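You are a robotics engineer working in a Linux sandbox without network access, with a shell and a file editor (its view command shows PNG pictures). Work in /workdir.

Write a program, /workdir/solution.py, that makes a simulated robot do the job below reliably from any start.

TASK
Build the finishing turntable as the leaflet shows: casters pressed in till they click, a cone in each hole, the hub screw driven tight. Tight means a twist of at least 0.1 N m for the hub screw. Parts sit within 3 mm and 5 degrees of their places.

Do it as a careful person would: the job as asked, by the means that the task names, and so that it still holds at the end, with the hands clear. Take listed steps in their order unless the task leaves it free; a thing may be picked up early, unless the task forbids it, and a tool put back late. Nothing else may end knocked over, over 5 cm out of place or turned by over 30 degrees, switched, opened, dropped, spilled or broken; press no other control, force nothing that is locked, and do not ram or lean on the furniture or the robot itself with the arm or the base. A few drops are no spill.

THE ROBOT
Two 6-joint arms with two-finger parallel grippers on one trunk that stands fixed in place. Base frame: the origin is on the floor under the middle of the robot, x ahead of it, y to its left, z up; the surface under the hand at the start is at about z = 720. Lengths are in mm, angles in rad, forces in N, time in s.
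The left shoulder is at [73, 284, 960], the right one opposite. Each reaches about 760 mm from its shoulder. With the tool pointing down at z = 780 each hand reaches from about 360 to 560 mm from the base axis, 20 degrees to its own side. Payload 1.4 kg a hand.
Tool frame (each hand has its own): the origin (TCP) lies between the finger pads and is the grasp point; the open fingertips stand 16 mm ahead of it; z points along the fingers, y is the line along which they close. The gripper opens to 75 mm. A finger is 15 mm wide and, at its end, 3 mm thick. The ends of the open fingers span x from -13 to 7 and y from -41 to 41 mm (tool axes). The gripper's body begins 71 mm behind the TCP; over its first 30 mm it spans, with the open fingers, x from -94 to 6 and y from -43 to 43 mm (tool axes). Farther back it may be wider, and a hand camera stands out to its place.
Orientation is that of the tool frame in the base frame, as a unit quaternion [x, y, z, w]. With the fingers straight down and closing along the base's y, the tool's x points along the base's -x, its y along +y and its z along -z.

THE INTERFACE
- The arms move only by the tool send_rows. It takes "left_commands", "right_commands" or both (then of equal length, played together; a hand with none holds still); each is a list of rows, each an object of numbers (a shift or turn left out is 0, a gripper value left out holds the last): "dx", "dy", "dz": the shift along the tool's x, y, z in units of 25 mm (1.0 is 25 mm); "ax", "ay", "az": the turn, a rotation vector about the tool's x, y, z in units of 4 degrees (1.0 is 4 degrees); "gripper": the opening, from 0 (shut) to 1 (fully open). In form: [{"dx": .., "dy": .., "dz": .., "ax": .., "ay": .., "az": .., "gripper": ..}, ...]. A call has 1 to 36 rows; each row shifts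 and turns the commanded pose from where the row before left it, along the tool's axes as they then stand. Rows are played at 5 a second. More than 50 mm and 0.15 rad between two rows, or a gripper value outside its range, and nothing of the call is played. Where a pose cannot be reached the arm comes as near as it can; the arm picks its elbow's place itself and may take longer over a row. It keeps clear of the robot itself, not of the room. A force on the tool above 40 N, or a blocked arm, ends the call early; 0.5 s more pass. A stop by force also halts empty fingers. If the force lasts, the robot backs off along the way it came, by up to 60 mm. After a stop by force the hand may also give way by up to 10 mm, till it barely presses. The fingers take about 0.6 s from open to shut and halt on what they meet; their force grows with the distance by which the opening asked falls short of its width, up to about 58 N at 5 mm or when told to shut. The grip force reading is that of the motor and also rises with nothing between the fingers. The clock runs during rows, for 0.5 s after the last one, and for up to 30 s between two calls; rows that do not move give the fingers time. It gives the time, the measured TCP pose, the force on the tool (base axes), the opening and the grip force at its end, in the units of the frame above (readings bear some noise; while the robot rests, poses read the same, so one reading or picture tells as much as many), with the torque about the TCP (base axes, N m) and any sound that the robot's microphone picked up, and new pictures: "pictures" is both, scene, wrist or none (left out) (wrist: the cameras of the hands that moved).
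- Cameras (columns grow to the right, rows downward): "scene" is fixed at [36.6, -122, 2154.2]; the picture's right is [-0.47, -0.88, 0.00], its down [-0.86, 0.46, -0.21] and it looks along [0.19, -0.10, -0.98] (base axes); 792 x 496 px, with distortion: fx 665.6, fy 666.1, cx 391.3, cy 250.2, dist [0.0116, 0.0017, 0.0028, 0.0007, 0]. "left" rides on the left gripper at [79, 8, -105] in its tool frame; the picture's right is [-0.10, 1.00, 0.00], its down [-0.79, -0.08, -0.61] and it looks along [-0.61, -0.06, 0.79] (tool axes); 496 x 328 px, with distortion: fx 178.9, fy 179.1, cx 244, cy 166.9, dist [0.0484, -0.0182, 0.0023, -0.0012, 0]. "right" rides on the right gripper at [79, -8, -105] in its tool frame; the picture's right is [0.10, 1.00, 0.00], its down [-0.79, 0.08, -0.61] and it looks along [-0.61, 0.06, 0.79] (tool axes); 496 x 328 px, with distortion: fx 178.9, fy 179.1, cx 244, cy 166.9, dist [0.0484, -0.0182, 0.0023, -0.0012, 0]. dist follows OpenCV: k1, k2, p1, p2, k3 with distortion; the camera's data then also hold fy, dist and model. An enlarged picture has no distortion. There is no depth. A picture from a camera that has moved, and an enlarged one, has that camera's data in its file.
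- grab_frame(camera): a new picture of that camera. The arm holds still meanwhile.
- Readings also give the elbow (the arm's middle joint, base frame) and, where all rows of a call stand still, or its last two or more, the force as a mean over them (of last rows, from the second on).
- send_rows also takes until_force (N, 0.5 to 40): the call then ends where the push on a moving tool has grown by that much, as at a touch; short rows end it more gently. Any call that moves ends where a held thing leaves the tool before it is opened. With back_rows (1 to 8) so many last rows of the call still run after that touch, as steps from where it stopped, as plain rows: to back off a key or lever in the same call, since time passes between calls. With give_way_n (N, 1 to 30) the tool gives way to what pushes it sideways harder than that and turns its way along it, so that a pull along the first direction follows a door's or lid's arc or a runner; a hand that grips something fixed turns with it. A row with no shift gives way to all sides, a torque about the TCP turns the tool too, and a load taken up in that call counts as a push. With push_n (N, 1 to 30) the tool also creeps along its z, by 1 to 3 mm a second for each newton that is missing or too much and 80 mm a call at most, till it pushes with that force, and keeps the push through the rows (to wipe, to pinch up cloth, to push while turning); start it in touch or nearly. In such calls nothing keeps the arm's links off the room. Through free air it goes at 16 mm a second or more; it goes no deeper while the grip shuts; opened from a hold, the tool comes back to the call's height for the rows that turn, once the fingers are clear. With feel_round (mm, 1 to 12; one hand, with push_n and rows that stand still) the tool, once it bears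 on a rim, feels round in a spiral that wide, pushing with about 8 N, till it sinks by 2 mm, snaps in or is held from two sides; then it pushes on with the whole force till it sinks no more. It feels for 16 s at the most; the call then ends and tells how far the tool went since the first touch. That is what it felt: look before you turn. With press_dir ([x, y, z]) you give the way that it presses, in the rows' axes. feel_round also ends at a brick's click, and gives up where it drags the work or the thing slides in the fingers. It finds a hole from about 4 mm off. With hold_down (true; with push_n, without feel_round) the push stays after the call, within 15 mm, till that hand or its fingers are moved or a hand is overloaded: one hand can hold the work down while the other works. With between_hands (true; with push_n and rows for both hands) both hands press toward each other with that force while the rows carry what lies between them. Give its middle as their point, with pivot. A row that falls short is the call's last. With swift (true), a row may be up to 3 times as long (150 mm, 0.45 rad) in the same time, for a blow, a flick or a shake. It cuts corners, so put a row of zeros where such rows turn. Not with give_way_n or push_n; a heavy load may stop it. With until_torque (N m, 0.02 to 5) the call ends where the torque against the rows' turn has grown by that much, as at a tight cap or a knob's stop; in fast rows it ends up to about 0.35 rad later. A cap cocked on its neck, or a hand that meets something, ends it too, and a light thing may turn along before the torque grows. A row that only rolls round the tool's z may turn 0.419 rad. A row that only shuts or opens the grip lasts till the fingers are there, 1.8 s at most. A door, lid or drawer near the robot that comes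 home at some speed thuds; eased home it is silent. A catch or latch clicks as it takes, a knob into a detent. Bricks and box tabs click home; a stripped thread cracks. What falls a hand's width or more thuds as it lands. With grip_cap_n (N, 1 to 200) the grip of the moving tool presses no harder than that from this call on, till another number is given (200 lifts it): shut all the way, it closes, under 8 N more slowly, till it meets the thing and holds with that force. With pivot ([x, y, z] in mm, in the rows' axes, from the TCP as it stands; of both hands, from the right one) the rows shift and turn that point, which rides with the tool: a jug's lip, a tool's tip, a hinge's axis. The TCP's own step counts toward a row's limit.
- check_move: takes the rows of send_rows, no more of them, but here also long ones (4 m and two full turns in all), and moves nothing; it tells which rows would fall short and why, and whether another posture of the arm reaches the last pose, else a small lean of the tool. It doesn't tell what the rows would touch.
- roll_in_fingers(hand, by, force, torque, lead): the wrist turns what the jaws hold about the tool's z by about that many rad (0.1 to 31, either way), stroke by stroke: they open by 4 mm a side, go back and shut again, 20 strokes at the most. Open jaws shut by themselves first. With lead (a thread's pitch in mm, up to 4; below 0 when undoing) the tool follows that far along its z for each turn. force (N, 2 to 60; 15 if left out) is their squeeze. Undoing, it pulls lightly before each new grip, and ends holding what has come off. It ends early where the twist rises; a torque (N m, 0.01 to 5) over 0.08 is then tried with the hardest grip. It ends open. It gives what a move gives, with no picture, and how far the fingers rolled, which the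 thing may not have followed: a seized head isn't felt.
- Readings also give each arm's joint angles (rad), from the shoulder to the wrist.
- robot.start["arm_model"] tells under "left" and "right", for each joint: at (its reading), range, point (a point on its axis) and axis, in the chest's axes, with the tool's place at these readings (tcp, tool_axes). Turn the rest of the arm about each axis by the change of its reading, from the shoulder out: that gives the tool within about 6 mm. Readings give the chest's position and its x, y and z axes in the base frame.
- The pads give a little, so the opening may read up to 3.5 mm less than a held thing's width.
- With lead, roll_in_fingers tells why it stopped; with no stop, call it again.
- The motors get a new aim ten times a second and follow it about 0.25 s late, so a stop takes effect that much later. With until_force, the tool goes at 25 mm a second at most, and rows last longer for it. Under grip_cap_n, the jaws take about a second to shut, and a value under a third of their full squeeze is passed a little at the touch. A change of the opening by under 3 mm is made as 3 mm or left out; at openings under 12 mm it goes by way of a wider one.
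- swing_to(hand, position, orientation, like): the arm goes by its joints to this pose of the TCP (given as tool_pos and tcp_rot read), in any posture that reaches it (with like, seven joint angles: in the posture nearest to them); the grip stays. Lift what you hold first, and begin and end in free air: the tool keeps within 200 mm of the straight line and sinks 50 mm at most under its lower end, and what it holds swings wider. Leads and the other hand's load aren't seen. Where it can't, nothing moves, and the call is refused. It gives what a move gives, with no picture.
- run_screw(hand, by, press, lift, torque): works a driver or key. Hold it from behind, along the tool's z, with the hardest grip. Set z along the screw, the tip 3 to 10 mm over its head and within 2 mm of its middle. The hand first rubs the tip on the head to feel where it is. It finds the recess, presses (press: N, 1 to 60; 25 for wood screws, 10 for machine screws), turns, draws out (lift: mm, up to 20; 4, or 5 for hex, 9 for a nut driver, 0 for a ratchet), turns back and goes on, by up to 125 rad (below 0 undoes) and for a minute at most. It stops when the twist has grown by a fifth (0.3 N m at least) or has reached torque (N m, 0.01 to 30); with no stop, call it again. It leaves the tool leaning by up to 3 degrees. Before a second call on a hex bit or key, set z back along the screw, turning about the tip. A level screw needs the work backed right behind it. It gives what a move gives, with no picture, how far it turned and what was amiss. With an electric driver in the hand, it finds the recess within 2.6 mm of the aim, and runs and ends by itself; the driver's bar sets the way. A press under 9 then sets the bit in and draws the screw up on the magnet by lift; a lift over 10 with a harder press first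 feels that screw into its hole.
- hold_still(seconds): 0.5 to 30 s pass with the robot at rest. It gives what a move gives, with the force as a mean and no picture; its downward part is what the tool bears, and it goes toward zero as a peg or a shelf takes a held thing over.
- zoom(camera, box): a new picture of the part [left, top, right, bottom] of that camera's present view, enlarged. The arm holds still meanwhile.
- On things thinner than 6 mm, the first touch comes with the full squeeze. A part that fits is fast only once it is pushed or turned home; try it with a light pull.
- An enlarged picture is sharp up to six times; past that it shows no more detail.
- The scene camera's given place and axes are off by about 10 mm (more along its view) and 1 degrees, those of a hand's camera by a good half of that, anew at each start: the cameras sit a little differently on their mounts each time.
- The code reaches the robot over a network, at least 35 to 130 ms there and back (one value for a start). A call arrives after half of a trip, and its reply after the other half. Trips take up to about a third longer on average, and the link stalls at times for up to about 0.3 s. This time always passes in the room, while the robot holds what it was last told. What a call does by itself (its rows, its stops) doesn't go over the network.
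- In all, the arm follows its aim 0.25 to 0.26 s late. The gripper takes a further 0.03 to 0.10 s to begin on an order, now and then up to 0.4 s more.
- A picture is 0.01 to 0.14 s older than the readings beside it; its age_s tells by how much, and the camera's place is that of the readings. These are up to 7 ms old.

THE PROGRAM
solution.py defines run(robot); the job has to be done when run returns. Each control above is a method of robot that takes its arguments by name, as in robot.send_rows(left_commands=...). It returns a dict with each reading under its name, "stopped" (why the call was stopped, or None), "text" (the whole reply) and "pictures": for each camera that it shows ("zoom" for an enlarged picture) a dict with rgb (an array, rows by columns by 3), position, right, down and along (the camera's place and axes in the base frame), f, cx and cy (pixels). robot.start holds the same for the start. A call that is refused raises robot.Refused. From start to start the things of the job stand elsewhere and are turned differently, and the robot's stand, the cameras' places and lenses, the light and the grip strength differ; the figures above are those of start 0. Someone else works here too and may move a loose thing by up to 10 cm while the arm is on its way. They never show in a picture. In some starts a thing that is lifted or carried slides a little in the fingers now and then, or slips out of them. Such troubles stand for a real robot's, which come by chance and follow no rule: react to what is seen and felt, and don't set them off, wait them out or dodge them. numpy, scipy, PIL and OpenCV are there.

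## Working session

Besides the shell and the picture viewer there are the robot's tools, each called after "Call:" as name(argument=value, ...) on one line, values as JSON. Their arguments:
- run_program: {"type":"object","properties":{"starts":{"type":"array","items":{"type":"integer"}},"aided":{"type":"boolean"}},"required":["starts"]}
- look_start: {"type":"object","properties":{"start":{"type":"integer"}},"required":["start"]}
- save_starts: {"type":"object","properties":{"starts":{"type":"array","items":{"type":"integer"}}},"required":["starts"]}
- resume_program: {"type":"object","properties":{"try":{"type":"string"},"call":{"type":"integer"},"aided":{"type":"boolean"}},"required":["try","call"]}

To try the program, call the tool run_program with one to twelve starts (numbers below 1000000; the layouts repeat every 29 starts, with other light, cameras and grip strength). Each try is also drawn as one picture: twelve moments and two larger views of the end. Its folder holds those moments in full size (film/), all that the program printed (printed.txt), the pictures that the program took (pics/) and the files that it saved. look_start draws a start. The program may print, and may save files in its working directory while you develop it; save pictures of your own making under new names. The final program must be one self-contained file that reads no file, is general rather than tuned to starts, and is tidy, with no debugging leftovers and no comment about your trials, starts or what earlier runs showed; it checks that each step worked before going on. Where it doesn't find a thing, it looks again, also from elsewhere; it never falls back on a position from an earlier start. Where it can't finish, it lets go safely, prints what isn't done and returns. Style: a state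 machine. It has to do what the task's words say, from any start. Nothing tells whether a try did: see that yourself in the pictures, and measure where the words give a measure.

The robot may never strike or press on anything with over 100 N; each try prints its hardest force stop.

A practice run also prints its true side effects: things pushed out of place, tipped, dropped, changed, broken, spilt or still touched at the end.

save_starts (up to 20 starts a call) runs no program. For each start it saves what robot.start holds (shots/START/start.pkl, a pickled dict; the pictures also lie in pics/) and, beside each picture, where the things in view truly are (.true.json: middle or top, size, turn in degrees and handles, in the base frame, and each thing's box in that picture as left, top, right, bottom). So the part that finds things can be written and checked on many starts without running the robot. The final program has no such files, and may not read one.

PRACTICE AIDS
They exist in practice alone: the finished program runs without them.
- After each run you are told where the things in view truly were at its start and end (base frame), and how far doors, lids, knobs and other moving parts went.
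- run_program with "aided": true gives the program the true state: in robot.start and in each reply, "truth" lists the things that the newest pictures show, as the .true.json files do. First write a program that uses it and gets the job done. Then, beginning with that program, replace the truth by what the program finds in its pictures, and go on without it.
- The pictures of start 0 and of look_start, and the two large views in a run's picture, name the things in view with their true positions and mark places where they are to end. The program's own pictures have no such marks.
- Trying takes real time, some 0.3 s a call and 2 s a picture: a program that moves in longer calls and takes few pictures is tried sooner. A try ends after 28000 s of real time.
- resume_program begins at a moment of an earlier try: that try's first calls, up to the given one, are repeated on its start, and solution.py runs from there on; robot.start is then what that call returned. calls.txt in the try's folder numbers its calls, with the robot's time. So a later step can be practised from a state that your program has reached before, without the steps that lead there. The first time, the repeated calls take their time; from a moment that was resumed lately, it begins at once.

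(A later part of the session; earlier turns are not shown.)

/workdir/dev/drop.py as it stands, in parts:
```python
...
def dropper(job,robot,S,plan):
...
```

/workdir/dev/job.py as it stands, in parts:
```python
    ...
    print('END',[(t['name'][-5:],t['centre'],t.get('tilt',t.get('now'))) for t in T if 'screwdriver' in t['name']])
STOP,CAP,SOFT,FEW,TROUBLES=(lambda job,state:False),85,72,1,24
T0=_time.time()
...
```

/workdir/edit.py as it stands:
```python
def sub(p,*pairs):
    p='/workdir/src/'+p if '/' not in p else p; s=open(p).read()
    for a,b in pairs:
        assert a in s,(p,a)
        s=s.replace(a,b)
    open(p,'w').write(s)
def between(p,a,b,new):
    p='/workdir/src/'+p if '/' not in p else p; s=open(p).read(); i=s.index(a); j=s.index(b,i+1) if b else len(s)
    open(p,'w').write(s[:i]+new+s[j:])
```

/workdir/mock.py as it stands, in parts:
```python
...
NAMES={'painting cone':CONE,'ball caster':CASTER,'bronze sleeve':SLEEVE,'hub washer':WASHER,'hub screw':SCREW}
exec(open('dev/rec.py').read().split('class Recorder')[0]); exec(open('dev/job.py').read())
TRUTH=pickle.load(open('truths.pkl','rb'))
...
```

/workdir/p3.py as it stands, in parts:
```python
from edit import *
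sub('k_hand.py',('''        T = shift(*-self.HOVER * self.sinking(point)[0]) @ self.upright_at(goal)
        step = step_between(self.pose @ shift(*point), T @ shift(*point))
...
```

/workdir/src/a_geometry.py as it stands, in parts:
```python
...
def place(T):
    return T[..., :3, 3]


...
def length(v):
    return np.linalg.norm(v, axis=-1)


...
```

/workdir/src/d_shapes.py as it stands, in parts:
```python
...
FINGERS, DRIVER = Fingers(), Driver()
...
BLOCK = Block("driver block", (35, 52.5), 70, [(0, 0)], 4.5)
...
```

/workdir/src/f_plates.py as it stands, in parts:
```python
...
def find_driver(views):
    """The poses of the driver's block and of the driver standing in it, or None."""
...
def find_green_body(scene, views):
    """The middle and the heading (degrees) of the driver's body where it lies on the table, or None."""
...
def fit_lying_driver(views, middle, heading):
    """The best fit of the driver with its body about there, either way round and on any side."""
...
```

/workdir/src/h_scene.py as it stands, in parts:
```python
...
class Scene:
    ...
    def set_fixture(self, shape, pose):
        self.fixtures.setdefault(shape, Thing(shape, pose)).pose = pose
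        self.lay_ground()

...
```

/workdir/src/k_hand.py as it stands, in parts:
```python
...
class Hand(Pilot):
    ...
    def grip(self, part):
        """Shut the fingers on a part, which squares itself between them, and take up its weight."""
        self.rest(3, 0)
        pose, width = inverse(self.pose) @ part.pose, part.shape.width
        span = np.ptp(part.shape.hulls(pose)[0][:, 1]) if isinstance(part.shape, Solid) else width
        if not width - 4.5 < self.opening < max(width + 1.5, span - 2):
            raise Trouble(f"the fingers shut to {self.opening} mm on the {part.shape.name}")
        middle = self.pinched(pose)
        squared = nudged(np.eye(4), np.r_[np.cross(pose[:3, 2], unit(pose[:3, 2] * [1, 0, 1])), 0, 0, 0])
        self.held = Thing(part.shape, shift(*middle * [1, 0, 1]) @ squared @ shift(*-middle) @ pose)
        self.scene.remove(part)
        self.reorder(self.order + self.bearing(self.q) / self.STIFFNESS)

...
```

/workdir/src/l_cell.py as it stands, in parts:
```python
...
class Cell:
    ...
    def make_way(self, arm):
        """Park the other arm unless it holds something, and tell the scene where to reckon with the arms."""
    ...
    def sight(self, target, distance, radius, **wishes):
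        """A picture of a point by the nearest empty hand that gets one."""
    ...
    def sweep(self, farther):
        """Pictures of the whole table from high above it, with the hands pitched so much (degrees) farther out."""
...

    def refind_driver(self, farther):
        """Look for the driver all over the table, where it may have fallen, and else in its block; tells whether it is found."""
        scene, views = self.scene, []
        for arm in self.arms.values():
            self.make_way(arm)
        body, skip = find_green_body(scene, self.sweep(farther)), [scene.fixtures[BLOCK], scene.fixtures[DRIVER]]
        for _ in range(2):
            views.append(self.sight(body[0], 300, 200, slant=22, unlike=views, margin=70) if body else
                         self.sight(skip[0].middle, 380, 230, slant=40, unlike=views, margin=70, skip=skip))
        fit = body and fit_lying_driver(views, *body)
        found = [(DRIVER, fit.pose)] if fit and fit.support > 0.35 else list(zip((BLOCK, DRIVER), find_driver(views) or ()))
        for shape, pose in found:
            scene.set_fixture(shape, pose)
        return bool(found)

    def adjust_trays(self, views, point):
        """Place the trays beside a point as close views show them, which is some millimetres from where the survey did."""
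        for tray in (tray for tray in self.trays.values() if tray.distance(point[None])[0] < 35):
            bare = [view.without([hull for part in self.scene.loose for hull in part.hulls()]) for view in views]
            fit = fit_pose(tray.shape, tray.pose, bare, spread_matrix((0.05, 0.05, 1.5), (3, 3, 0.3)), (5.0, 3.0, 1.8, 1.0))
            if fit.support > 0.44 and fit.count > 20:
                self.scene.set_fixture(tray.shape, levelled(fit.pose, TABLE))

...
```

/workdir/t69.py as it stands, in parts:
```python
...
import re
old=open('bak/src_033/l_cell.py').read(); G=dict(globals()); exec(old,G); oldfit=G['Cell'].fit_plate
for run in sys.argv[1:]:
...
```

View /workdir/view/a.png

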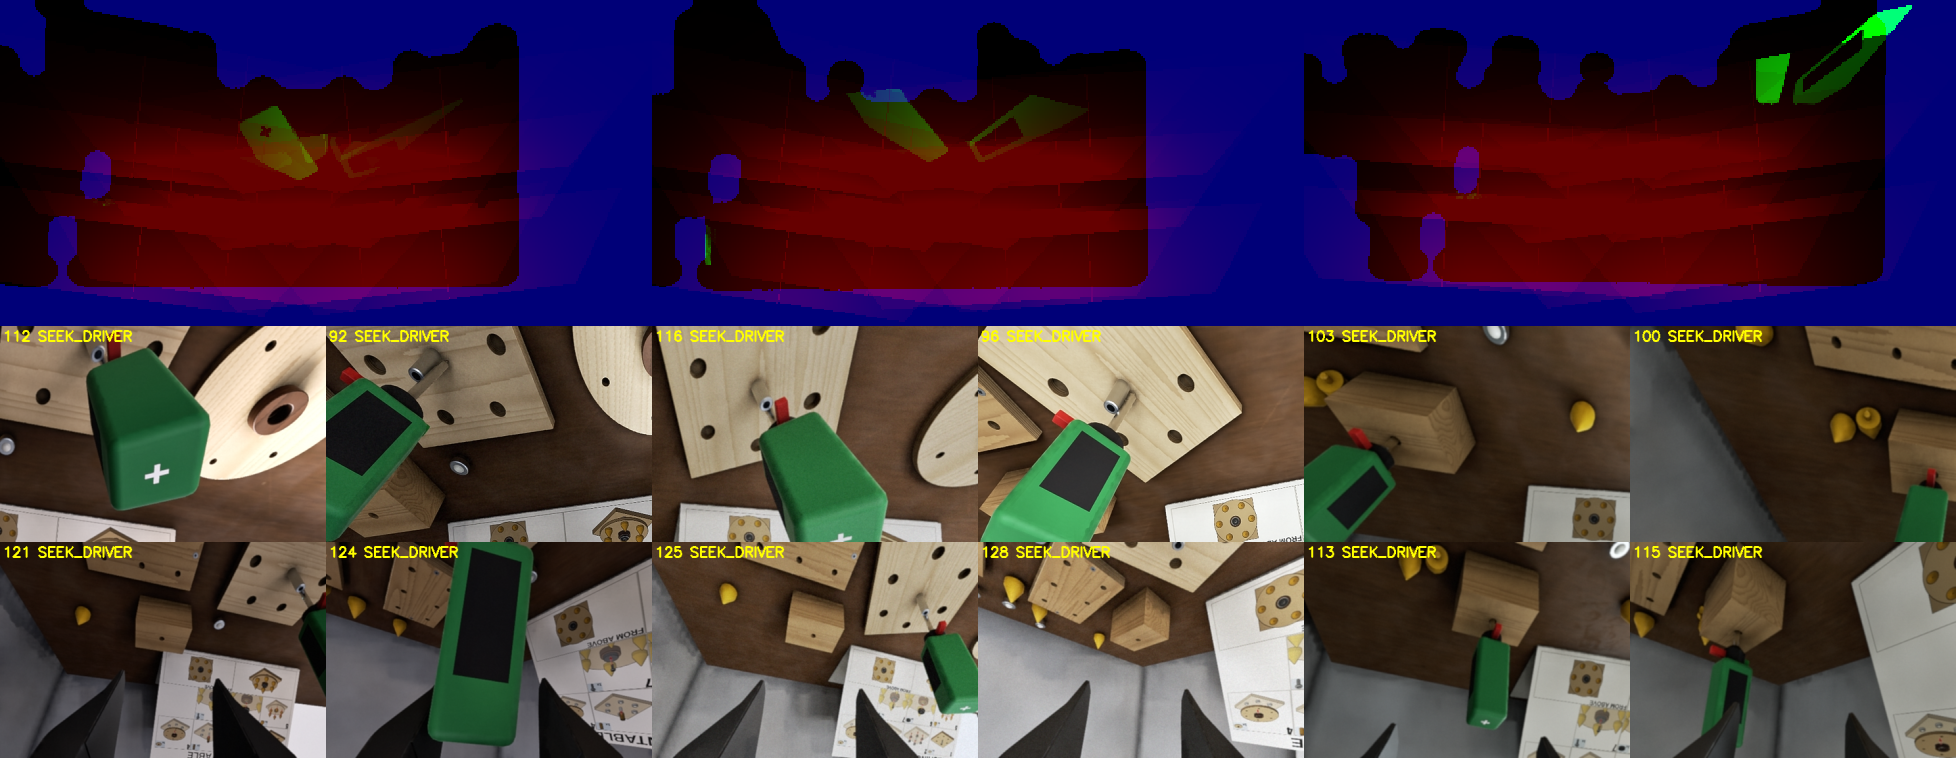

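```bash
cd /workdir; cat > e.py <<'EOF'
from edit import *
between('l_cell.py','    def refind_driver(self, farther):','    def adjust_trays','''    def refind_driver(self, farther):
        """Look for the driver all over the table, where it may have fallen, and else in its block; tells whether it is found."""
        scene, block, views = self.scene, self.scene.fixtures[BLOCK], []
        for arm in self.arms.values():
            self.make_way(arm)
        body = find_green_body(scene, self.sweep(farther))
        for _ in range(2 * bool(body)):
            views.append(self.sight(body[0], 300, 200, slant=22, unlike=views, margin=70))
        fit, views = body and fit_lying_driver(views, *body), []
        if fit and fit.support > 0.35:
            scene.set_fixture(DRIVER, fit.pose)
            return True
        for _ in range(2):
            views.append(self.sight(block.middle, 380, 230, slant=40, unlike=views, margin=70, skip=[block, scene.fixtures[DRIVER]]))
        poses = find_driver(views)
        if poses is None or length(place(poses[0]) - place(block.pose)) > 50:
            return False
        scene.set_fixture(BLOCK, poses[0])
        scene.set_fixture(DRIVER, poses[1])
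        return True

''')
sub('k_hand.py',('if isinstance(part.shape, Solid) else width\n','if isinstance(part.shape, Solid) else width + 9 * (part.shape is DRIVER)\n'))
sub('dev/job.py',('85,72,1,24','78,66,1,30'))
open('dev/drops.py','w').write('''# ---- dev: drop one of each kind
def PREPARE(job,robot,S):
    def plan(rng):
        p={k:[int(rng.choice([0,0,1]))] for k in ('sleeve','platter','washer','screw')}
        p['cone' if rng.random()<0.6 else 'caster']=[int(rng.integers(2,9))]
        if rng.random()<0.6: p['driver']=[int(rng.choice([0,1,1,1,2]))]
        return p
    dropper(job,robot,S,plan)
''')
EOF
python e.py; python build.py dev/job.py dev/drop.py dev/drops.py; python lint.py | tail -3; echo 040 > batch; grep -n "batch" dev/rec.py | head -3
```

```text
3453 lines
unknown attrs ['Refused', 'send_rows', 'start', 'swing_to', 'zoom']
never used ['KIT', '__getitem__', 'check', 'choose', 'click', 'drive', 'examine', 'fetch_driver', 'finish', 'give_up', 'plan', 'recover', 'return_driver', 'search', 'seat_bit', 'seek_driver', 'set_down', 'straighten', 'take']
long lines 25 total 3250
```

Call:
run_program(starts=[88,89,92,94,95,97,99,102,105,107,111,114], aided=true)

```text
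start 88: the program ran to its end; ended at 839 s after 513 calls; force stops 0; side effects: none; picture: runs/040_start88/film.png
truly, at the start (base frame, mm): turntable base middle [438.0, -97.0, 753.0], turned 94.0 degrees; bronze sleeve middle [366.0, 243.0, 743.0], turned -109.0 degrees; turntable platter middle [549.0, 214.0, 734.0], turned 53.0 degrees; hub washer middle [290.0, 212.0, 724.0], turned -164.0 degrees; painting cone middle [298.0, -14.0, 743.0], turned 176.0 degrees; painting cone middle [572.0, -78.0, 743.0], turned 0.0 degrees; painting cone middle [621.0, -429.0, 743.0], turned -178.0 degrees; painting cone middle [565.0, -198.0, 743.0], turned -151.0 degrees; painting cone middle [423.0, -424.0, 743.0], turned 169.0 degrees; painting cone middle [571.0, -473.0, 743.0], turned -98.0 degrees; ball caster middle [576.0, -140.0, 732.0], turned 87.0 degrees; ball caster middle [523.0, -485.0, 732.0], turned 121.0 degrees; ball caster middle [500.0, -438.0, 732.0], turned 94.0 degrees; ball caster middle [597.0, 49.0, 732.0], turned -75.0 degrees; ball caster middle [283.0, -282.0, 732.0], turned -6.0 degrees; ball caster middle [424.0, 30.0, 732.0], turned -89.0 degrees
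truly, at the end (base frame, mm): turntable base middle [438.0, -97.0, 753.0], turned 94.0 degrees; bronze sleeve middle [438.0, -97.0, 764.0], turned -148.0 degrees; turntable platter middle [476.0, -23.0, 770.0], turned 13.0 degrees; hub washer middle [290.0, 212.0, 724.0], turned -164.0 degrees; painting cone middle [298.0, -14.0, 743.0], turned 176.0 degrees; painting cone middle [572.0, -78.0, 743.0], turned 0.0 degrees; painting cone middle [621.0, -429.0, 743.0], turned -178.0 degrees; painting cone middle [565.0, -198.0, 743.0], turned -151.0 degrees; painting cone middle [423.0, -424.0, 743.0], turned 169.0 degrees; painting cone middle [571.0, -473.0, 743.0], turned -98.0 degrees; ball caster middle [380.0, -69.0, 743.0], turned 110.0 degrees; ball caster middle [496.0, -125.0, 743.0], turned 124.0 degrees; ball caster middle [385.0, -133.0, 743.0], turned -105.0 degrees; ball caster middle [433.0, -33.0, 743.0], turned -51.0 degrees; ball caster middle [443.0, -161.0, 743.0], turned -103.0 degrees; hub screw middle [558.0, -24.0, 724.0], turned -78.0 degrees

start 89: the program ran to its end; ended at 1760 s after 1155 calls; force stops 0; side effects: none; picture: runs/040_start89/film.png
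truly, at the start (base frame, mm): turntable base middle [455.0, 69.0, 753.0], turned -91.0 degrees; bronze sleeve middle [337.0, 405.0, 729.0], turned -70.0 degrees; turntable platter middle [505.0, 361.0, 734.0], turned 43.0 degrees; hub washer middle [282.0, 163.0, 724.0], turned 170.0 degrees; painting cone middle [603.0, 4.0, 743.0], turned -29.0 degrees; painting cone middle [299.0, -59.0, 743.0], turned 72.0 degrees; painting cone middle [238.0, -130.0, 743.0], turned 19.0 degrees; painting cone middle [493.0, -52.0, 743.0], turned 25.0 degrees; painting cone middle [595.0, 166.0, 743.0], turned 93.0 degrees; painting cone middle [520.0, -292.0, 743.0], turned 166.0 degrees; ball caster middle [350.0, -354.0, 732.0], turned -135.0 degrees; ball caster middle [392.0, -78.0, 732.0], turned 44.0 degrees; ball caster middle [608.0, -196.0, 732.0], turned -18.0 degrees; ball caster middle [668.0, -162.0, 732.0], turned -30.0 degrees; ball caster middle [293.0, 85.0, 732.0], turned -100.0 degrees; ball caster middle [228.0, -42.0, 732.0], turned 110.0 degrees
truly, at the end (base frame, mm): turntable base middle [456.0, 69.0, 753.0], turned -91.0 degrees; bronze sleeve middle [457.0, 69.0, 764.0], turned -167.0 degrees; turntable platter middle [457.0, 69.0, 769.0], turned 35.0 degrees; hub washer middle [457.0, 69.0, 788.0], turned -128.0 degrees; painting cone middle [450.0, 138.0, 782.0], turned 18.0 degrees; painting cone middle [400.0, 28.0, 782.0], turned 121.0 degrees; painting cone middle [463.0, -1.0, 782.0], turned -124.0 degrees; painting cone middle [393.0, 98.0, 782.0], turned -10.0 degrees; painting cone middle [521.0, 39.0, 782.0], turned 79.0 degrees; painting cone middle [514.0, 109.0, 782.0], turned -142.0 degrees; ball caster middle [512.0, 100.0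, 743.0], turned -56.0 degrees; ball caster middle [511.0, 36.0, 743.0], turned 67.0 degrees; ball caster middle [400.0, 37.0, 743.0], turned -101.0 degrees; ball caster middle [456.0, 5.0, 743.0], turned -21.0 degrees; hub screw middle [465.0, 69.0, 796.0], turned 99.0 degrees; tusk wedge middle [292.0, 550.0, 728.0], turned -90.0 degrees

start 92: the program ran to its end; ended at 2922 s after 1860 calls; force stops 0; side effects: tt tool power is still touched; picture: runs/040_start92/film.png
truly, at the start (base frame, mm): turntable base middle [495.0, 94.0, 753.0], turned -74.0 degrees; bronze sleeve middle [223.0, 361.0, 743.0], turned 7.0 degrees; turntable platter middle [485.0, 348.0, 734.0], turned -23.0 degrees; hub washer middle [280.0, 190.0, 724.0], turned -151.0 degrees; painting cone middle [290.0, 117.0, 743.0], turned -135.0 degrees; painting cone middle [449.0, -262.0, 743.0], turned -55.0 degrees; painting cone middle [606.0, -235.0, 743.0], turned -122.0 degrees; painting cone middle [305.0, -305.0, 743.0], turned -175.0 degrees; painting cone middle [222.0, -6.0, 743.0], turned 168.0 degrees; painting cone middle [385.0, -111.0, 743.0], turned -121.0 degrees; ball caster middle [515.0, -50.0, 732.0], turned 172.0 degrees; ball caster middle [319.0, -43.0, 732.0], turned -95.0 degrees; ball caster middle [427.0, -47.0, 732.0], turned 152.0 degrees; ball caster middle [370.0, -59.0, 732.0], turned 43.0 degrees; ball caster middle [368.0, -293.0, 732.0], turned -171.0 degrees; ball caster middle [238.0, -198.0, 732.0], turned 177.0 degrees
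truly, at the end (base frame, mm): turntable base middle [546.0, 77.0, 753.0], turned -72.0 degrees; bronze sleeve middle [546.0, 77.0, 764.0], turned 11.0 degrees; turntable platter middle [546.0, 77.0, 769.0], turned -157.0 degrees; hub washer middle [546.0, 77.0, 788.0], turned -159.0 degrees; painting cone middle [602.0, 34.0, 782.0], turned -102.0 degrees; painting cone middle [481.0, 50.0, 782.0], turned -83.0 degrees; painting cone middle [490.0, 119.0, 782.0], turned -86.0 degrees; painting cone middle [537.0, 8.0, 782.0], turned -136.0 degrees; painting cone middle [555.0, 146.0, 782.0], turned -145.0 degrees; painting cone middle [611.0, 104.0, 782.0], turned -105.0 degrees; ball caster middle [609.0, 63.0, 743.0], turned -149.0 degrees; ball caster middle [566.0, 16.0, 743.0], turned -73.0 degrees; ball caster middle [484.0, 90.0, 743.0], turned 175.0 degrees; ball caster middle [527.0, 138.0, 743.0], turned 106.0 degrees; ball caster middle [589.0, 124.0, 743.0], turned -134.0 degrees; ball caster middle [503.0, 29.0, 743.0], turned 5.0 degrees

start 94: the program ran to its end; ended at 885 s after 546 calls; force stops 0; side effects: none; picture: runs/040_start94/film.png
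truly, at the start (base frame, mm): turntable base middle [489.0, -138.0, 753.0], turned 180.0 degrees; bronze sleeve middle [414.0, 199.0, 743.0], turned -32.0 degrees; turntable platter middle [596.0, 126.0, 734.0], turned 104.0 degrees; hub washer middle [330.0, 12.0, 724.0], turned 180.0 degrees; painting cone middle [341.0, -409.0, 743.0], turned 58.0 degrees; painting cone middle [510.0, -509.0, 743.0], turned -150.0 degrees; painting cone middle [454.0, -505.0, 743.0], turned -163.0 degrees; painting cone middle [689.0, -450.0, 743.0], turned -142.0 degrees; painting cone middle [365.0, -528.0, 743.0], turned 154.0 degrees; painting cone middle [637.0, -77.0, 743.0], turned 31.0 degrees; ball caster middle [455.0, -263.0, 732.0], turned 165.0 degrees; ball caster middle [509.0, -257.0, 732.0], turned 69.0 degrees; ball caster middle [634.0, -202.0, 732.0], turned 128.0 degrees; ball caster middle [448.0, 49.0, 732.0], turned 99.0 degrees; ball caster middle [496.0, -409.0, 732.0], turned 126.0 degrees; ball caster middle [373.0, -138.0, 732.0], turned -84.0 degrees
truly, at the end (base frame, mm): turntable base middle [488.0, -138.0, 753.0], turned 180.0 degrees; bronze sleeve middle [489.0, -138.0, 764.0], turned -62.0 degrees; turntable platter middle [489.0, -138.0, 769.0], turned 79.0 degrees; hub washer middle [330.0, 12.0, 724.0], turned 180.0 degrees; painting cone middle [341.0, -409.0, 743.0], turned 58.0 degrees; painting cone middle [510.0, -509.0, 743.0], turned -150.0 degrees; painting cone middle [454.0, -505.0, 743.0], turned -163.0 degrees; painting cone middle [689.0, -450.0, 743.0], turned -142.0 degrees; painting cone middle [365.0, -528.0, 743.0], turned 154.0 degrees; painting cone middle [637.0, -77.0, 743.0], turned 31.0 degrees; ball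 caster middle [521.0, -82.0, 743.0], turned 143.0 degrees; ball caster middle [424.0, -137.0, 743.0], turned -14.0 degrees; ball caster middle [520.0, -193.0, 743.0], turned -178.0 degrees; ball caster middle [457.0, -82.0, 743.0], turned -88.0 degrees; hub screw middle [380.0, 201.0, 724.0], turned 108.0 degrees; tusk wedge middle [392.0, 350.0, 728.0], turned -90.0 degrees

start 95: the program ran to its end; ended at 1040 s after 598 calls; force stops 0; side effects: none; picture: runs/040_start95/film.png
truly, at the start (base frame, mm): turntable base middle [496.0, 137.0, 753.0], turned -1.0 degrees; bronze sleeve middle [324.0, 415.0, 743.0], turned 32.0 degrees; turntable platter middle [485.0, 367.0, 734.0], turned -4.0 degrees; hub washer middle [348.0, 325.0, 724.0], turned -4.0 degrees; painting cone middle [441.0, -301.0, 743.0], turned -121.0 degrees; painting cone middle [663.0, -256.0, 743.0], turned 113.0 degrees; painting cone middle [355.0, -24.0, 743.0], turned -162.0 degrees; painting cone middle [317.0, 168.0, 743.0], turned 2.0 degrees; painting cone middle [390.0, -227.0, 743.0], turned -93.0 degrees; painting cone middle [399.0, -151.0, 743.0], turned -135.0 degrees; ball caster middle [337.0, 32.0, 732.0], turned 178.0 degrees; ball caster middle [253.0, -278.0, 732.0], turned -125.0 degrees; ball caster middle [330.0, -281.0, 732.0], turned 98.0 degrees; ball caster middle [496.0, 1.0, 732.0], turned -53.0 degrees; ball caster middle [526.0, -336.0, 732.0], turned 83.0 degrees; ball caster middle [299.0, -44.0, 732.0], turned -158.0 degrees
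truly, at the end (base frame, mm): turntable base middle [495.0, 137.0, 753.0], turned -1.0 degrees; bronze sleeve middle [495.0, 136.0, 764.0], turned -77.0 degrees; turntable platter middle [488.0, 121.0, 796.0], turned -37.0 degrees; hub washer middle [348.0, 325.0, 724.0], turned -4.0 degrees; painting cone middle [441.0, -301.0, 743.0], turned -121.0 degrees; painting cone middle [663.0, -256.0, 743.0], turned 113.0 degrees; painting cone middle [355.0, -24.0, 743.0], turned -162.0 degrees; painting cone middle [317.0, 168.0, 743.0], turned 2.0 degrees; painting cone middle [390.0, -227.0, 743.0], turned -93.0 degrees; painting cone middle [399.0, -151.0, 743.0], turned -135.0 degrees; ball caster middle [559.0, 135.0, 743.0], turned -149.0 degrees; ball caster middle [462.0, 82.0, 743.0], turned 19.0 degrees; ball caster middle [431.0, 138.0, 743.0], turned 136.0 degrees; ball caster middle [465.0, 193.0, 743.0], turned -117.0 degrees; ball caster middle [526.0, 80.0, 743.0], turned 133.0 degrees; ball caster middle [529.0, 191.0, 743.0], turned -100.0 degrees

start 97: the program ran to its end; ended at 1091 s after 686 calls; force stops 0; side effects: none; picture: runs/040_start97/film.png
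truly, at the start (base frame, mm): turntable base middle [497.0, -70.0, 753.0], turned -90.0 degrees; bronze sleeve middle [373.0, 255.0, 729.0], turned -20.0 degrees; turntable platter middle [528.0, 221.0, 734.0], turned 18.0 degrees; hub washer middle [356.0, 92.0, 742.0], turned 148.0 degrees; painting cone middle [613.0, 55.0, 743.0], turned 112.0 degrees; painting cone middle [512.0, -454.0, 743.0], turned 48.0 degrees; painting cone middle [626.0, -43.0, 743.0], turned -93.0 degrees; painting cone middle [434.0, -345.0, 743.0], turned 52.0 degrees; painting cone middle [428.0, -465.0, 743.0], turned -59.0 degrees; painting cone middle [374.0, -67.0, 743.0], turned 70.0 degrees; ball caster middle [288.0, -163.0, 732.0], turned -85.0 degrees; ball caster middle [664.0, -96.0, 732.0], turned 98.0 degrees; ball caster middle [326.0, -96.0, 732.0], turned -24.0 degrees; ball caster middle [353.0, -15.0, 732.0], turned 76.0 degrees; ball caster middle [352.0, -177.0, 732.0], turned -26.0 degrees; ball caster middle [492.0, -191.0, 732.0], turned -133.0 degrees
truly, at the end (base frame, mm): turntable base middle [496.0, -70.0, 753.0], turned -90.0 degrees; bronze sleeve middle [497.0, -70.0, 764.0], turned -136.0 degrees; turntable platter middle [528.0, 221.0, 734.0], turned 18.0 degrees; hub washer middle [356.0, 92.0, 742.0], turned 148.0 degrees; painting cone middle [613.0, 55.0, 743.0], turned 112.0 degrees; painting cone middle [512.0, -454.0, 743.0], turned 48.0 degrees; painting cone middle [626.0, -43.0, 743.0], turned -93.0 degrees; painting cone middle [434.0, -345.0, 743.0], turned 52.0 degrees; painting cone middle [428.0, -465.0, 743.0], turned -59.0 degrees; painting cone middle [374.0, -17.0, 730.0], turned -146.0 degrees; ball caster middle [496.0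, -134.0, 743.0], turned -66.0 degrees; ball caster middle [441.0, -102.0, 743.0], turned 97.0 degrees; ball caster middle [552.0, -102.0, 743.0], turned -36.0 degrees; ball caster middle [441.0, -38.0, 743.0], turned 92.0 degrees; ball caster middle [552.0, -38.0, 743.0], turned -34.0 degrees; ball caster middle [497.0, -6.0, 743.0], turned -118.0 degrees

start 99: the program ran to its end; ended at 2415 s after 1331 calls; force stops 0; side effects: none; picture: runs/040_start99/film.png
truly, at the start (base frame, mm): turntable base middle [444.0, -122.0, 753.0], turned -84.0 degrees; bronze sleeve middle [253.0, -100.0, 743.0], turned 24.0 degrees; turntable platter middle [508.0, 124.0, 734.0], turned -93.0 degrees; hub washer middle [306.0, 200.0, 724.0], turned 21.0 degrees; painting cone middle [381.0, -386.0, 730.0], turned -125.0 degrees; painting cone middle [604.0, -192.0, 743.0], turned 99.0 degrees; painting cone middle [300.0, -63.0, 743.0], turned -87.0 degrees; painting cone middle [281.0, -304.0, 753.0], turned -151.0 degrees; painting cone middle [508.0, -529.0, 743.0], turned -173.0 degrees; painting cone middle [381.0, -328.0, 743.0], turned -68.0 degrees; ball caster middle [359.0, 36.0, 732.0], turned 174.0 degrees; ball caster middle [266.0, -222.0, 732.0], turned -169.0 degrees; ball caster middle [681.0, -378.0, 732.0], turned -17.0 degrees; ball caster middle [223.0, -280.0, 732.0], turned 22.0 degrees; ball caster middle [446.0, -485.0, 732.0], turned 133.0 degrees; ball caster middle [578.0, -390.0, 732.0], turned 6.0 degrees
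truly, at the end (base frame, mm): turntable base middle [439.0, -124.0, 753.0], turned -83.0 degrees; bronze sleeve middle [438.0, -124.0, 764.0], turned 6.0 degrees; turntable platter middle [439.0, -124.0, 769.0], turned -116.0 degrees; hub washer middle [439.0, -124.0, 788.0], turned 13.0 degrees; painting cone middle [409.0, -187.0, 782.0], turned 0.0 degrees; painting cone middle [469.0, -61.0, 782.0], turned 123.0 degrees; painting cone middle [478.0, -181.0, 782.0], turned -105.0 degrees; painting cone middle [399.0, -66.0, 782.0], turned -72.0 degrees; painting cone middle [369.0, -129.0, 782.0], turned 117.0 degrees; painting cone middle [509.0, -119.0, 782.0], turned -124.0 degrees; ball caster middle [388.0, -163.0, 743.0], turned 146.0 degrees; ball caster middle [447.0, -187.0, 743.0], turned 158.0 degrees; ball caster middle [498.0, -148.0, 743.0], turned 66.0 degrees; ball caster middle [490.0, -85.0, 743.0], turned -142.0 degrees; ball caster middle [431.0, -60.0, 743.0], turned 81.0 degrees; hub screw middle [439.0, -124.0, 786.0], turned -60.0 degrees

start 102: the program ran to its end; ended at 2723 s after 1613 calls; force stops 0; side effects: none; picture: runs/040_start102/film.png
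truly, at the start (base frame, mm): turntable base middle [447.0, 80.0, 753.0], turned -90.0 degrees; bronze sleeve middle [455.0, 200.0, 743.0], turned 89.0 degrees; turntable platter middle [463.0, 396.0, 734.0], turned -98.0 degrees; hub washer middle [297.0, 100.0, 724.0], turned -153.0 degrees; painting cone middle [254.0, 12.0, 743.0], turned -96.0 degrees; painting cone middle [319.0, -252.0, 743.0], turned 56.0 degrees; painting cone middle [370.0, -241.0, 730.0], turned -62.0 degrees; painting cone middle [590.0, 99.0, 743.0], turned 0.0 degrees; painting cone middle [404.0, -140.0, 743.0], turned 16.0 degrees; painting cone middle [314.0, -31.0, 743.0], turned -137.0 degrees; ball caster middle [317.0, 36.0, 732.0], turned 80.0 degrees; ball caster middle [218.0, -155.0, 732.0], turned -56.0 degrees; ball caster middle [551.0, -227.0, 732.0], turned 163.0 degrees; ball caster middle [596.0, 46.0, 732.0], turned 77.0 degrees; ball caster middle [409.0, -51.0, 732.0], turned 47.0 degrees; ball caster middle [240.0, -34.0, 732.0], turned -112.0 degrees
truly, at the end (base frame, mm): turntable base middle [475.0, 57.0, 753.0], turned -159.0 degrees; bronze sleeve middle [476.0, 56.0, 764.0], turned -120.0 degrees; turntable platter middle [476.0, 56.0, 769.0], turned 126.0 degrees; hub washer middle [475.0, 57.0, 788.0], turned -109.0 degrees; painting cone middle [517.0, -1.0, 782.0], turned 163.0 degrees; painting cone middle [435.0, 114.0, 782.0], turned -82.0 degrees; painting cone middle [505.0, 120.0, 782.0], turned 114.0 degrees; painting cone middle [447.0, -7.0, 782.0], turned -82.0 degrees; painting cone middle [406.0, 50.0, 782.0], turned -82.0 degrees; painting cone middle [545.0, 63.0, 782.0], turned 173.0 degrees; ball caster middle [416.0, 33.0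, 743.0], turned 76.0 degrees; ball caster middle [525.0, 17.0, 743.0], turned 135.0 degrees; ball caster middle [466.0, -6.0, 743.0], turned 23.0 degrees; ball caster middle [425.0, 97.0, 743.0], turned 15.0 degrees; ball caster middle [485.0, 120.0, 743.0], turned 155.0 degrees; hub screw middle [475.0, 57.0, 793.0], turned 98.0 degrees

start 105: the program ran to its end; ended at 1178 s after 751 calls; force stops 0; side effects: none; picture: runs/040_start105/film.png
truly, at the start (base frame, mm): turntable base middle [507.0, -53.0, 753.0], turned -92.0 degrees; bronze sleeve middle [395.0, 201.0, 729.0], turned 84.0 degrees; turntable platter middle [535.0, 187.0, 734.0], turned -109.0 degrees; hub washer middle [287.0, 117.0, 724.0], turned 121.0 degrees; painting cone middle [328.0, 7.0, 743.0], turned 135.0 degrees; painting cone middle [291.0, -81.0, 743.0], turned 93.0 degrees; painting cone middle [427.0, -189.0, 743.0], turned 95.0 degrees; painting cone middle [310.0, -160.0, 743.0], turned -22.0 degrees; painting cone middle [560.0, -194.0, 743.0], turned -148.0 degrees; painting cone middle [638.0, -164.0, 743.0], turned -57.0 degrees; ball caster middle [282.0, -219.0, 732.0], turned 82.0 degrees; ball caster middle [683.0, -348.0, 732.0], turned 84.0 degrees; ball caster middle [523.0, -425.0, 732.0], turned -23.0 degrees; ball caster middle [456.0, -465.0, 732.0], turned -70.0 degrees; ball caster middle [366.0, -93.0, 732.0], turned -126.0 degrees; ball caster middle [368.0, -434.0, 732.0], turned -33.0 degrees
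truly, at the end (base frame, mm): turntable base middle [503.0, -54.0, 753.0], turned -93.0 degrees; bronze sleeve middle [503.0, -55.0, 764.0], turned 41.0 degrees; turntable platter middle [513.0, 11.0, 774.0], turned -158.0 degrees; hub washer middle [287.0, 117.0, 724.0], turned 121.0 degrees; painting cone middle [328.0, 7.0, 743.0], turned 135.0 degrees; painting cone middle [291.0, -81.0, 743.0], turned 93.0 degrees; painting cone middle [427.0, -189.0, 743.0], turned 95.0 degrees; painting cone middle [310.0, -160.0, 743.0], turned -22.0 degrees; painting cone middle [560.0, -194.0, 743.0], turned -148.0 degrees; painting cone middle [638.0, -164.0, 743.0], turned -57.0 degrees; ball caster middle [450.0, -19.0, 743.0], turned 55.0 degrees; ball caster middle [557.0, -88.0, 743.0], turned 97.0 degrees; ball caster middle [506.0, 10.0, 743.0], turned 30.0 degrees; ball caster middle [560.0, -24.0, 743.0], turned -13.0 degrees; ball caster middle [500.0, -118.0, 743.0], turned -139.0 degrees; ball caster middle [447.0, -83.0, 743.0], turned 15.0 degrees

start 107: the program ran to its end; ended at 1047 s after 683 calls; force stops 0; side effects: none; picture: runs/040_start107/film.png
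truly, at the start (base frame, mm): turntable base middle [532.0, 23.0, 753.0], turned 95.0 degrees; bronze sleeve middle [284.0, 195.0, 761.0], turned 126.0 degrees; turntable platter middle [501.0, 267.0, 734.0], turned -53.0 degrees; hub washer middle [333.0, 86.0, 724.0], turned 128.0 degrees; painting cone middle [343.0, -329.0, 743.0], turned 92.0 degrees; painting cone middle [238.0, -188.0, 743.0], turned 77.0 degrees; painting cone middle [334.0, -48.0, 743.0], turned 157.0 degrees; painting cone middle [564.0, -340.0, 743.0], turned -130.0 degrees; painting cone middle [243.0, -99.0, 743.0], turned 112.0 degrees; painting cone middle [385.0, -277.0, 743.0], turned -163.0 degrees; ball caster middle [274.0, 35.0, 732.0], turned -84.0 degrees; ball caster middle [264.0, -28.0, 732.0], turned 36.0 degrees; ball caster middle [450.0, -418.0, 732.0], turned 12.0 degrees; ball caster middle [408.0, -127.0, 732.0], turned 115.0 degrees; ball caster middle [384.0, 8.0, 732.0], turned -38.0 degrees; ball caster middle [611.0, -268.0, 732.0], turned 22.0 degrees
truly, at the end (base frame, mm): turntable base middle [531.0, 23.0, 753.0], turned 95.0 degrees; bronze sleeve middle [531.0, 23.0, 764.0], turned 59.0 degrees; turntable platter middle [531.0, 23.0, 769.0], turned -87.0 degrees; hub washer middle [333.0, 86.0, 724.0], turned 128.0 degrees; painting cone middle [343.0, -329.0, 743.0], turned 92.0 degrees; painting cone middle [238.0, -188.0, 743.0], turned 77.0 degrees; painting cone middle [334.0, -48.0, 743.0], turned 157.0 degrees; painting cone middle [564.0, -340.0, 743.0], turned -130.0 degrees; painting cone middle [243.0, -99.0, 743.0], turned 112.0 degrees; painting cone middle [385.0, -277.0, 743.0], turned -163.0 degrees; ball caster middle [536.0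, -41.0, 743.0], turned -60.0 degrees; ball caster middle [583.0, 59.0, 743.0], turned 106.0 degrees; ball caster middle [525.0, 86.0, 743.0], turned 140.0 degrees; ball caster middle [473.0, 50.0, 743.0], turned 140.0 degrees; ball caster middle [589.0, -5.0, 743.0], turned 1.0 degrees; hub screw middle [402.0, -47.0, 724.0], turned -109.0 degrees

start 111: the program ran to its end; ended at 2588 s after 1725 calls; force stops 0; side effects: none; picture: runs/040_start111/film.png
truly, at the start (base frame, mm): turntable base middle [496.0, -34.0, 753.0], turned -159.0 degrees; bronze sleeve middle [307.0, 318.0, 743.0], turned 1.0 degrees; turntable platter middle [503.0, 271.0, 734.0], turned 137.0 degrees; hub washer middle [236.0, 55.0, 724.0], turned 119.0 degrees; painting cone middle [449.0, -362.0, 743.0], turned 16.0 degrees; painting cone middle [294.0, -51.0, 743.0], turned -27.0 degrees; painting cone middle [293.0, 58.0, 743.0], turned -7.0 degrees; painting cone middle [602.0, -378.0, 743.0], turned 13.0 degrees; painting cone middle [400.0, -321.0, 743.0], turned -93.0 degrees; painting cone middle [336.0, -205.0, 753.0], turned -26.0 degrees; ball caster middle [466.0, -432.0, 732.0], turned -71.0 degrees; ball caster middle [400.0, -392.0, 732.0], turned -15.0 degrees; ball caster middle [254.0, -124.0, 732.0], turned -175.0 degrees; ball caster middle [346.0, -403.0, 732.0], turned -54.0 degrees; ball caster middle [226.0, -281.0, 732.0], turned -20.0 degrees; ball caster middle [406.0, -182.0, 732.0], turned 126.0 degrees
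truly, at the end (base frame, mm): turntable base middle [495.0, -35.0, 753.0], turned -158.0 degrees; bronze sleeve middle [495.0, -35.0, 764.0], turned -74.0 degrees; turntable platter middle [495.0, -35.0, 769.0], turned 127.0 degrees; hub washer middle [495.0, -35.0, 788.0], turned 59.0 degrees; painting cone middle [468.0, -99.0, 782.0], turned 113.0 degrees; painting cone middle [564.0, -26.0, 782.0], turned -68.0 degrees; painting cone middle [425.0, -43.0, 782.0], turned -18.0 degrees; painting cone middle [649.0, 152.0, 730.0], turned -178.0 degrees; painting cone middle [538.0, -91.0, 782.0], turned -72.0 degrees; painting cone middle [453.0, 21.0, 782.0], turned -90.0 degrees; ball caster middle [546.0, -75.0, 743.0], turned -27.0 degrees; ball caster middle [505.0, 29.0, 743.0], turned 42.0 degrees; ball caster middle [436.0, -58.0, 743.0], turned 172.0 degrees; ball caster middle [555.0, -11.0, 743.0], turned 9.0 degrees; ball caster middle [445.0, 5.0, 743.0], turned 177.0 degrees; ball caster middle [486.0, -98.0, 743.0], turned 122.0 degrees

start 114: the program ran to its end; ended at 971 s after 552 calls; force stops 0; side effects: none; picture: runs/040_start114/film.png
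truly, at the start (base frame, mm): turntable base middle [474.0, 10.0, 753.0], turned -89.0 degrees; bronze sleeve middle [279.0, 218.0, 761.0], turned 64.0 degrees; turntable platter middle [518.0, 229.0, 734.0], turned 107.0 degrees; hub washer middle [239.0, 30.0, 724.0], turned 20.0 degrees; painting cone middle [442.0, -127.0, 743.0], turned 155.0 degrees; painting cone middle [298.0, -76.0, 743.0], turned 177.0 degrees; painting cone middle [624.0, -292.0, 743.0], turned -169.0 degrees; painting cone middle [336.0, 15.0, 743.0], turned 157.0 degrees; painting cone middle [507.0, -315.0, 753.0], turned -179.0 degrees; painting cone middle [376.0, -128.0, 743.0], turned -36.0 degrees; ball caster middle [356.0, 146.0, 732.0], turned 85.0 degrees; ball caster middle [247.0, -49.0, 732.0], turned -83.0 degrees; ball caster middle [249.0, -212.0, 732.0], turned -134.0 degrees; ball caster middle [403.0, -428.0, 732.0], turned 12.0 degrees; ball caster middle [336.0, -397.0, 732.0], turned -6.0 degrees; ball caster middle [622.0, -54.0, 732.0], turned -163.0 degrees
truly, at the end (base frame, mm): turntable base middle [473.0, 9.0, 753.0], turned -89.0 degrees; bronze sleeve middle [474.0, 9.0, 764.0], turned -125.0 degrees; turntable platter middle [465.0, 7.0, 796.0], turned -13.0 degrees; hub washer middle [239.0, 30.0, 724.0], turned 20.0 degrees; painting cone middle [442.0, -127.0, 743.0], turned 155.0 degrees; painting cone middle [298.0, -76.0, 743.0], turned 177.0 degrees; painting cone middle [624.0, -292.0, 743.0], turned -169.0 degrees; painting cone middle [336.0, 15.0, 743.0], turned 157.0 degrees; painting cone middle [507.0, -315.0, 753.0], turned -179.0 degrees; painting cone middle [376.0, -128.0, 743.0], turned -36.0 degrees; ball caster middle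 [474.0, -55.0, 743.0], turned 69.0 degrees; ball caster middle [419.0, -24.0, 743.0], turned -150.0 degrees; hub screw middle [361.0, 388.0, 724.0], turned 173.0 degrees; tusk wedge middle [292.0, 450.0, 728.0], turned -90.0 degrees; tusk wedge middle [354.0, 450.0, 728.0], turned -86.0 degrees; yellow chest drawer middle [310.0, 524.0, 739.0], turned -90.0 degrees
```

```bash
cd /workdir; for d in runs/040_start*; do echo "$d"; awk '/^#/{n=$1} /^[A-Z_]+: |^the |^no hand|^STOPPED|^The|^Not|Error|INJECTED|END wall/{print n,$0}' $d/out.txt | grep -v "held thing left\|has slipped out" | cut -c1-130 | sed -E 's/ at \[.*//' | uniq -f1 -c | head -24; done
```

```text
runs/040_start102
      1 #346 INJECTED sleeve CARRY row 6 of 12 (452 145 845) w 0.0 None
      3 #430 INSERT: the sleeve didn't go into its seat
      1 #738 INJECTED platter CARRY row 8 of 19 (481 311 839) w 0.0 None
      1 #826 INJECTED cone INSERT row 9 of 9 (502 103 802) w 15.1 None
      1 #947 TAKE: the fingers don't get round the cone
      1 #1077 INJECTED washer CARRY row 8 of 21 (306 91 883) w 0.0 None
      1 #1154 INJECTED screw SET_DOWN row 7 of 9 (354 186 749) w 0.0 None
      1 #1231 INJECTED driver SEAT_BIT row 12 of 17 (452 81 1097) w 0.0 None
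      1 #1322 DRIVE: the right arm was stopped: stopped in row 6 (right hand): the arm was blocked; the commanded pose is now the measured
      1 #1609 Not done: the hub screw isn't tight
      1 #1609 END wall 74 min
runs/040_start105
      2 #93 the caster doesn't sit in its place
      1 #541 INJECTED sleeve CARRY row 8 of 33 (404 194 836) w 0.0 None
      1 #674 INJECTED platter CARRY row 14 of 23 (515 -6 885) w 0.0 None
      6 #681 EXAMINE: the platter isn't to be seen near its last place
      1 #748 Not done: 1 platter(s) not fitted; 6 cone(s) not fitted; 1 washer(s) not fitted; 1 screw(s) not fitted; the hub screw isn't t
      1 #748 END wall 34 min
runs/040_start107
      1 #81 INJECTED caster INSERT row 7 of 9 (587 -11 755) w 20.2 None
      2 #193 INSERT: the caster didn't go into its seat
      1 #534 INJECTED sleeve CARRY row 13 of 25 (437 104 879) w 0.0 None
      1 #654 INJECTED platter INSERT row 8 of 9 (527 18 810) w 0.0 None
      6 #667 EXAMINE: no camera gets a sight of [535.  24. 726.]
      1 #682 Not done: 1 platter(s) not fitted; 6 cone(s) not fitted; 1 washer(s) not fitted; 1 screw(s) not fitted; the hub screw isn't t
      1 #682 END wall 32 min
runs/040_start111
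      1 #366 INJECTED sleeve CARRY row 7 of 28 (326 306 842) w 0.0 None
      1 #439 INJECTED platter INSERT row 6 of 9 (489 -33 819) w 44.2 None
      1 #582 INJECTED cone INSERT row 8 of 9 (522 38 801) w 26.3 None
      1 #788 INJECTED washer CARRY row 24 of 32 (480 -27 876) w 0.0 None
      4 #801 TAKE: the fingers shut to 0.0 mm on the washer
      1 #1075 INJECTED screw INSERT row 6 of 9 (480 -24 832) w 9.5 None
      1 #1172 INJECTED driver SEAT_BIT row 16 of 16 (496 -18 1062) w 0.0 None
      1 #1221 the cone doesn't sit in its place
     18 #1247 PLAN: no hand can move the cone
      1 #1724 Not done: 1 cone(s) not fitted; the hub screw isn't tight; the driver isn't back in its block
      1 #1724 END wall 66 min
runs/040_start114
      1 #367 INJECTED sleeve CARRY row 27 of 29 (472 0 872) w 0.0 None
      1 #476 INJECTED platter CARRY row 29 of 35 (470 -0 887) w 0.0 None
      6 #483 EXAMINE: the platter isn't to be seen near its last place
      1 #549 Not done: 1 platter(s) not fitted; 6 cone(s) not fitted; 1 washer(s) not fitted; 1 screw(s) not fitted; the hub screw isn't t
      1 #549 END wall 28 min
runs/040_start88
      1 #372 INJECTED sleeve CARRY row 12 of 25 (445 106 872) w 0.0 None
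      1 #448 INJECTED platter CARRY row 13 of 20 (473 -51 855) w 0.0 None
      6 #455 EXAMINE: the platter isn't to be seen near its last place
      1 #511 Not done: 1 platter(s) not fitted; 6 cone(s) not fitted; 1 washer(s) not fitted; 1 screw(s) not fitted; the hub screw isn't t
      1 #511 END wall 27 min
runs/040_start89
      1 #363 INJECTED sleeve SET_DOWN row 6 of 9 (473 219 784) w 17.6 None
      1 #433 INJECTED platter INSERT row 8 of 9 (452 66 811) w 0.0 None
      1 #495 INJECTED cone CARRY row 6 of 16 (572 13 843) w 0.0 None
      1 #694 INJECTED washer INSERT row 6 of 9 (458 71 807) w 33.0 None
      1 #771 INJECTED screw INSERT row 7 of 9 (451 82 811) w 9.0 None
      1 #839 the screw doesn't sit in its place
      1 #1153 Not done: 1 screw(s) not fitted; the hub screw isn't tight
      1 #1153 END wall 49 min
runs/040_start92
      1 #80 INJECTED caster INSERT row 8 of 9 (511 36 770) w 19.8 None
      1 #447 INJECTED sleeve INSERT row 7 of 9 (547 82 826) w 0.0 None
      1 #536 INJECTED platter CARRY row 12 of 17 (542 95 846) w 0.0 None
      3 #543 EXAMINE: the platter isn't to be seen near its last place
      1 #639 INSERT: the cone didn't go into its seat
      1 #924 INJECTED washer INSERT row 8 of 9 (550 82 809) w 32.5 None
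      1 #947 INSERT: the washer didn't go into its seat
      1 #1089 the washer doesn't sit in its place
      3 #1113 INSERT: the washer didn't go into its seat
      1 #1462 INJECTED screw CARRY row 14 of 36 (360 30 903) w 0.0 None
      1 #1668 DRIVE: the right arm was stopped: stopped in row 6 (right hand): the arm was blocked; the commanded pose is now the measured
      1 #1859 STOPPED age 79
      1 #1859 END wall 79 min
runs/040_start94
      1 #253 TAKE: the fingers don't get round the caster
      1 #441 INJECTED sleeve CARRY row 11 of 20 (494 18 873) w 0.0 None
      1 #517 INJECTED platter INSERT row 9 of 9 (479 -152 834) w 0.0 None
      6 #530 EXAMINE: no camera gets a sight of [ 472. -136.  726.]
      1 #545 Not done: 1 platter(s) not fitted; 6 cone(s) not fitted; 1 washer(s) not fitted; 1 screw(s) not fitted; the hub screw isn't t
      1 #545 END wall 28 min
runs/040_start95
      1 #443 INJECTED sleeve CARRY row 19 of 21 (491 130 865) w 0.0 None
      1 #528 INJECTED platter CARRY row 15 of 19 (492 129 877) w 0.0 None
      6 #535 EXAMINE: the platter isn't to be seen near its last place
      1 #595 Not done: 1 platter(s) not fitted; 6 cone(s) not fitted; 1 washer(s) not fitted; 1 screw(s) not fitted; the hub screw isn't t
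      1 #595 END wall 30 min
runs/040_start97
      1 #373 INJECTED sleeve INSERT row 6 of 9 (484 -76 839) w 0.0 None
      1 #684 Not done: 1 sleeve(s) not fitted; 1 platter(s) not fitted; 6 cone(s) not fitted; 1 washer(s) not fitted; 1 screw(s) not fitte
      1 #684 END wall 32 min
runs/040_start99
      1 #161 INSERT: the caster didn't go into its seat
      1 #411 INJECTED sleeve CARRY row 7 of 18 (284 -91 842) w 0.0 None
      1 #484 INJECTED platter INSERT row 6 of 9 (436 -123 812) w 0.0 None
      1 #537 INJECTED cone INSERT row 6 of 9 (508 -112 790) w 26.5 None
      1 #750 the cone doesn't sit in its place
      1 #910 INJECTED washer CARRY row 7 of 24 (288 173 886) w 0.0 None
      3 #926 TAKE: the fingers shut to 0.0 mm on the washer
      1 #981 TAKE: the fingers don't get round the washer
      1 #1002 TAKE: the right arm was stopped: row 1 (row 1: the arm would meet the robot's body; short by 8.0 mm and 0.0 rad)
      2 #1014 TAKE: the fingers shut to 0.0 mm on the washer
      1 #1137 INJECTED screw CARRY row 14 of 30 (523 132 827) w 0.0 None
      1 #1329 The turntable is built.
      1 #1329 END wall 61 min
```

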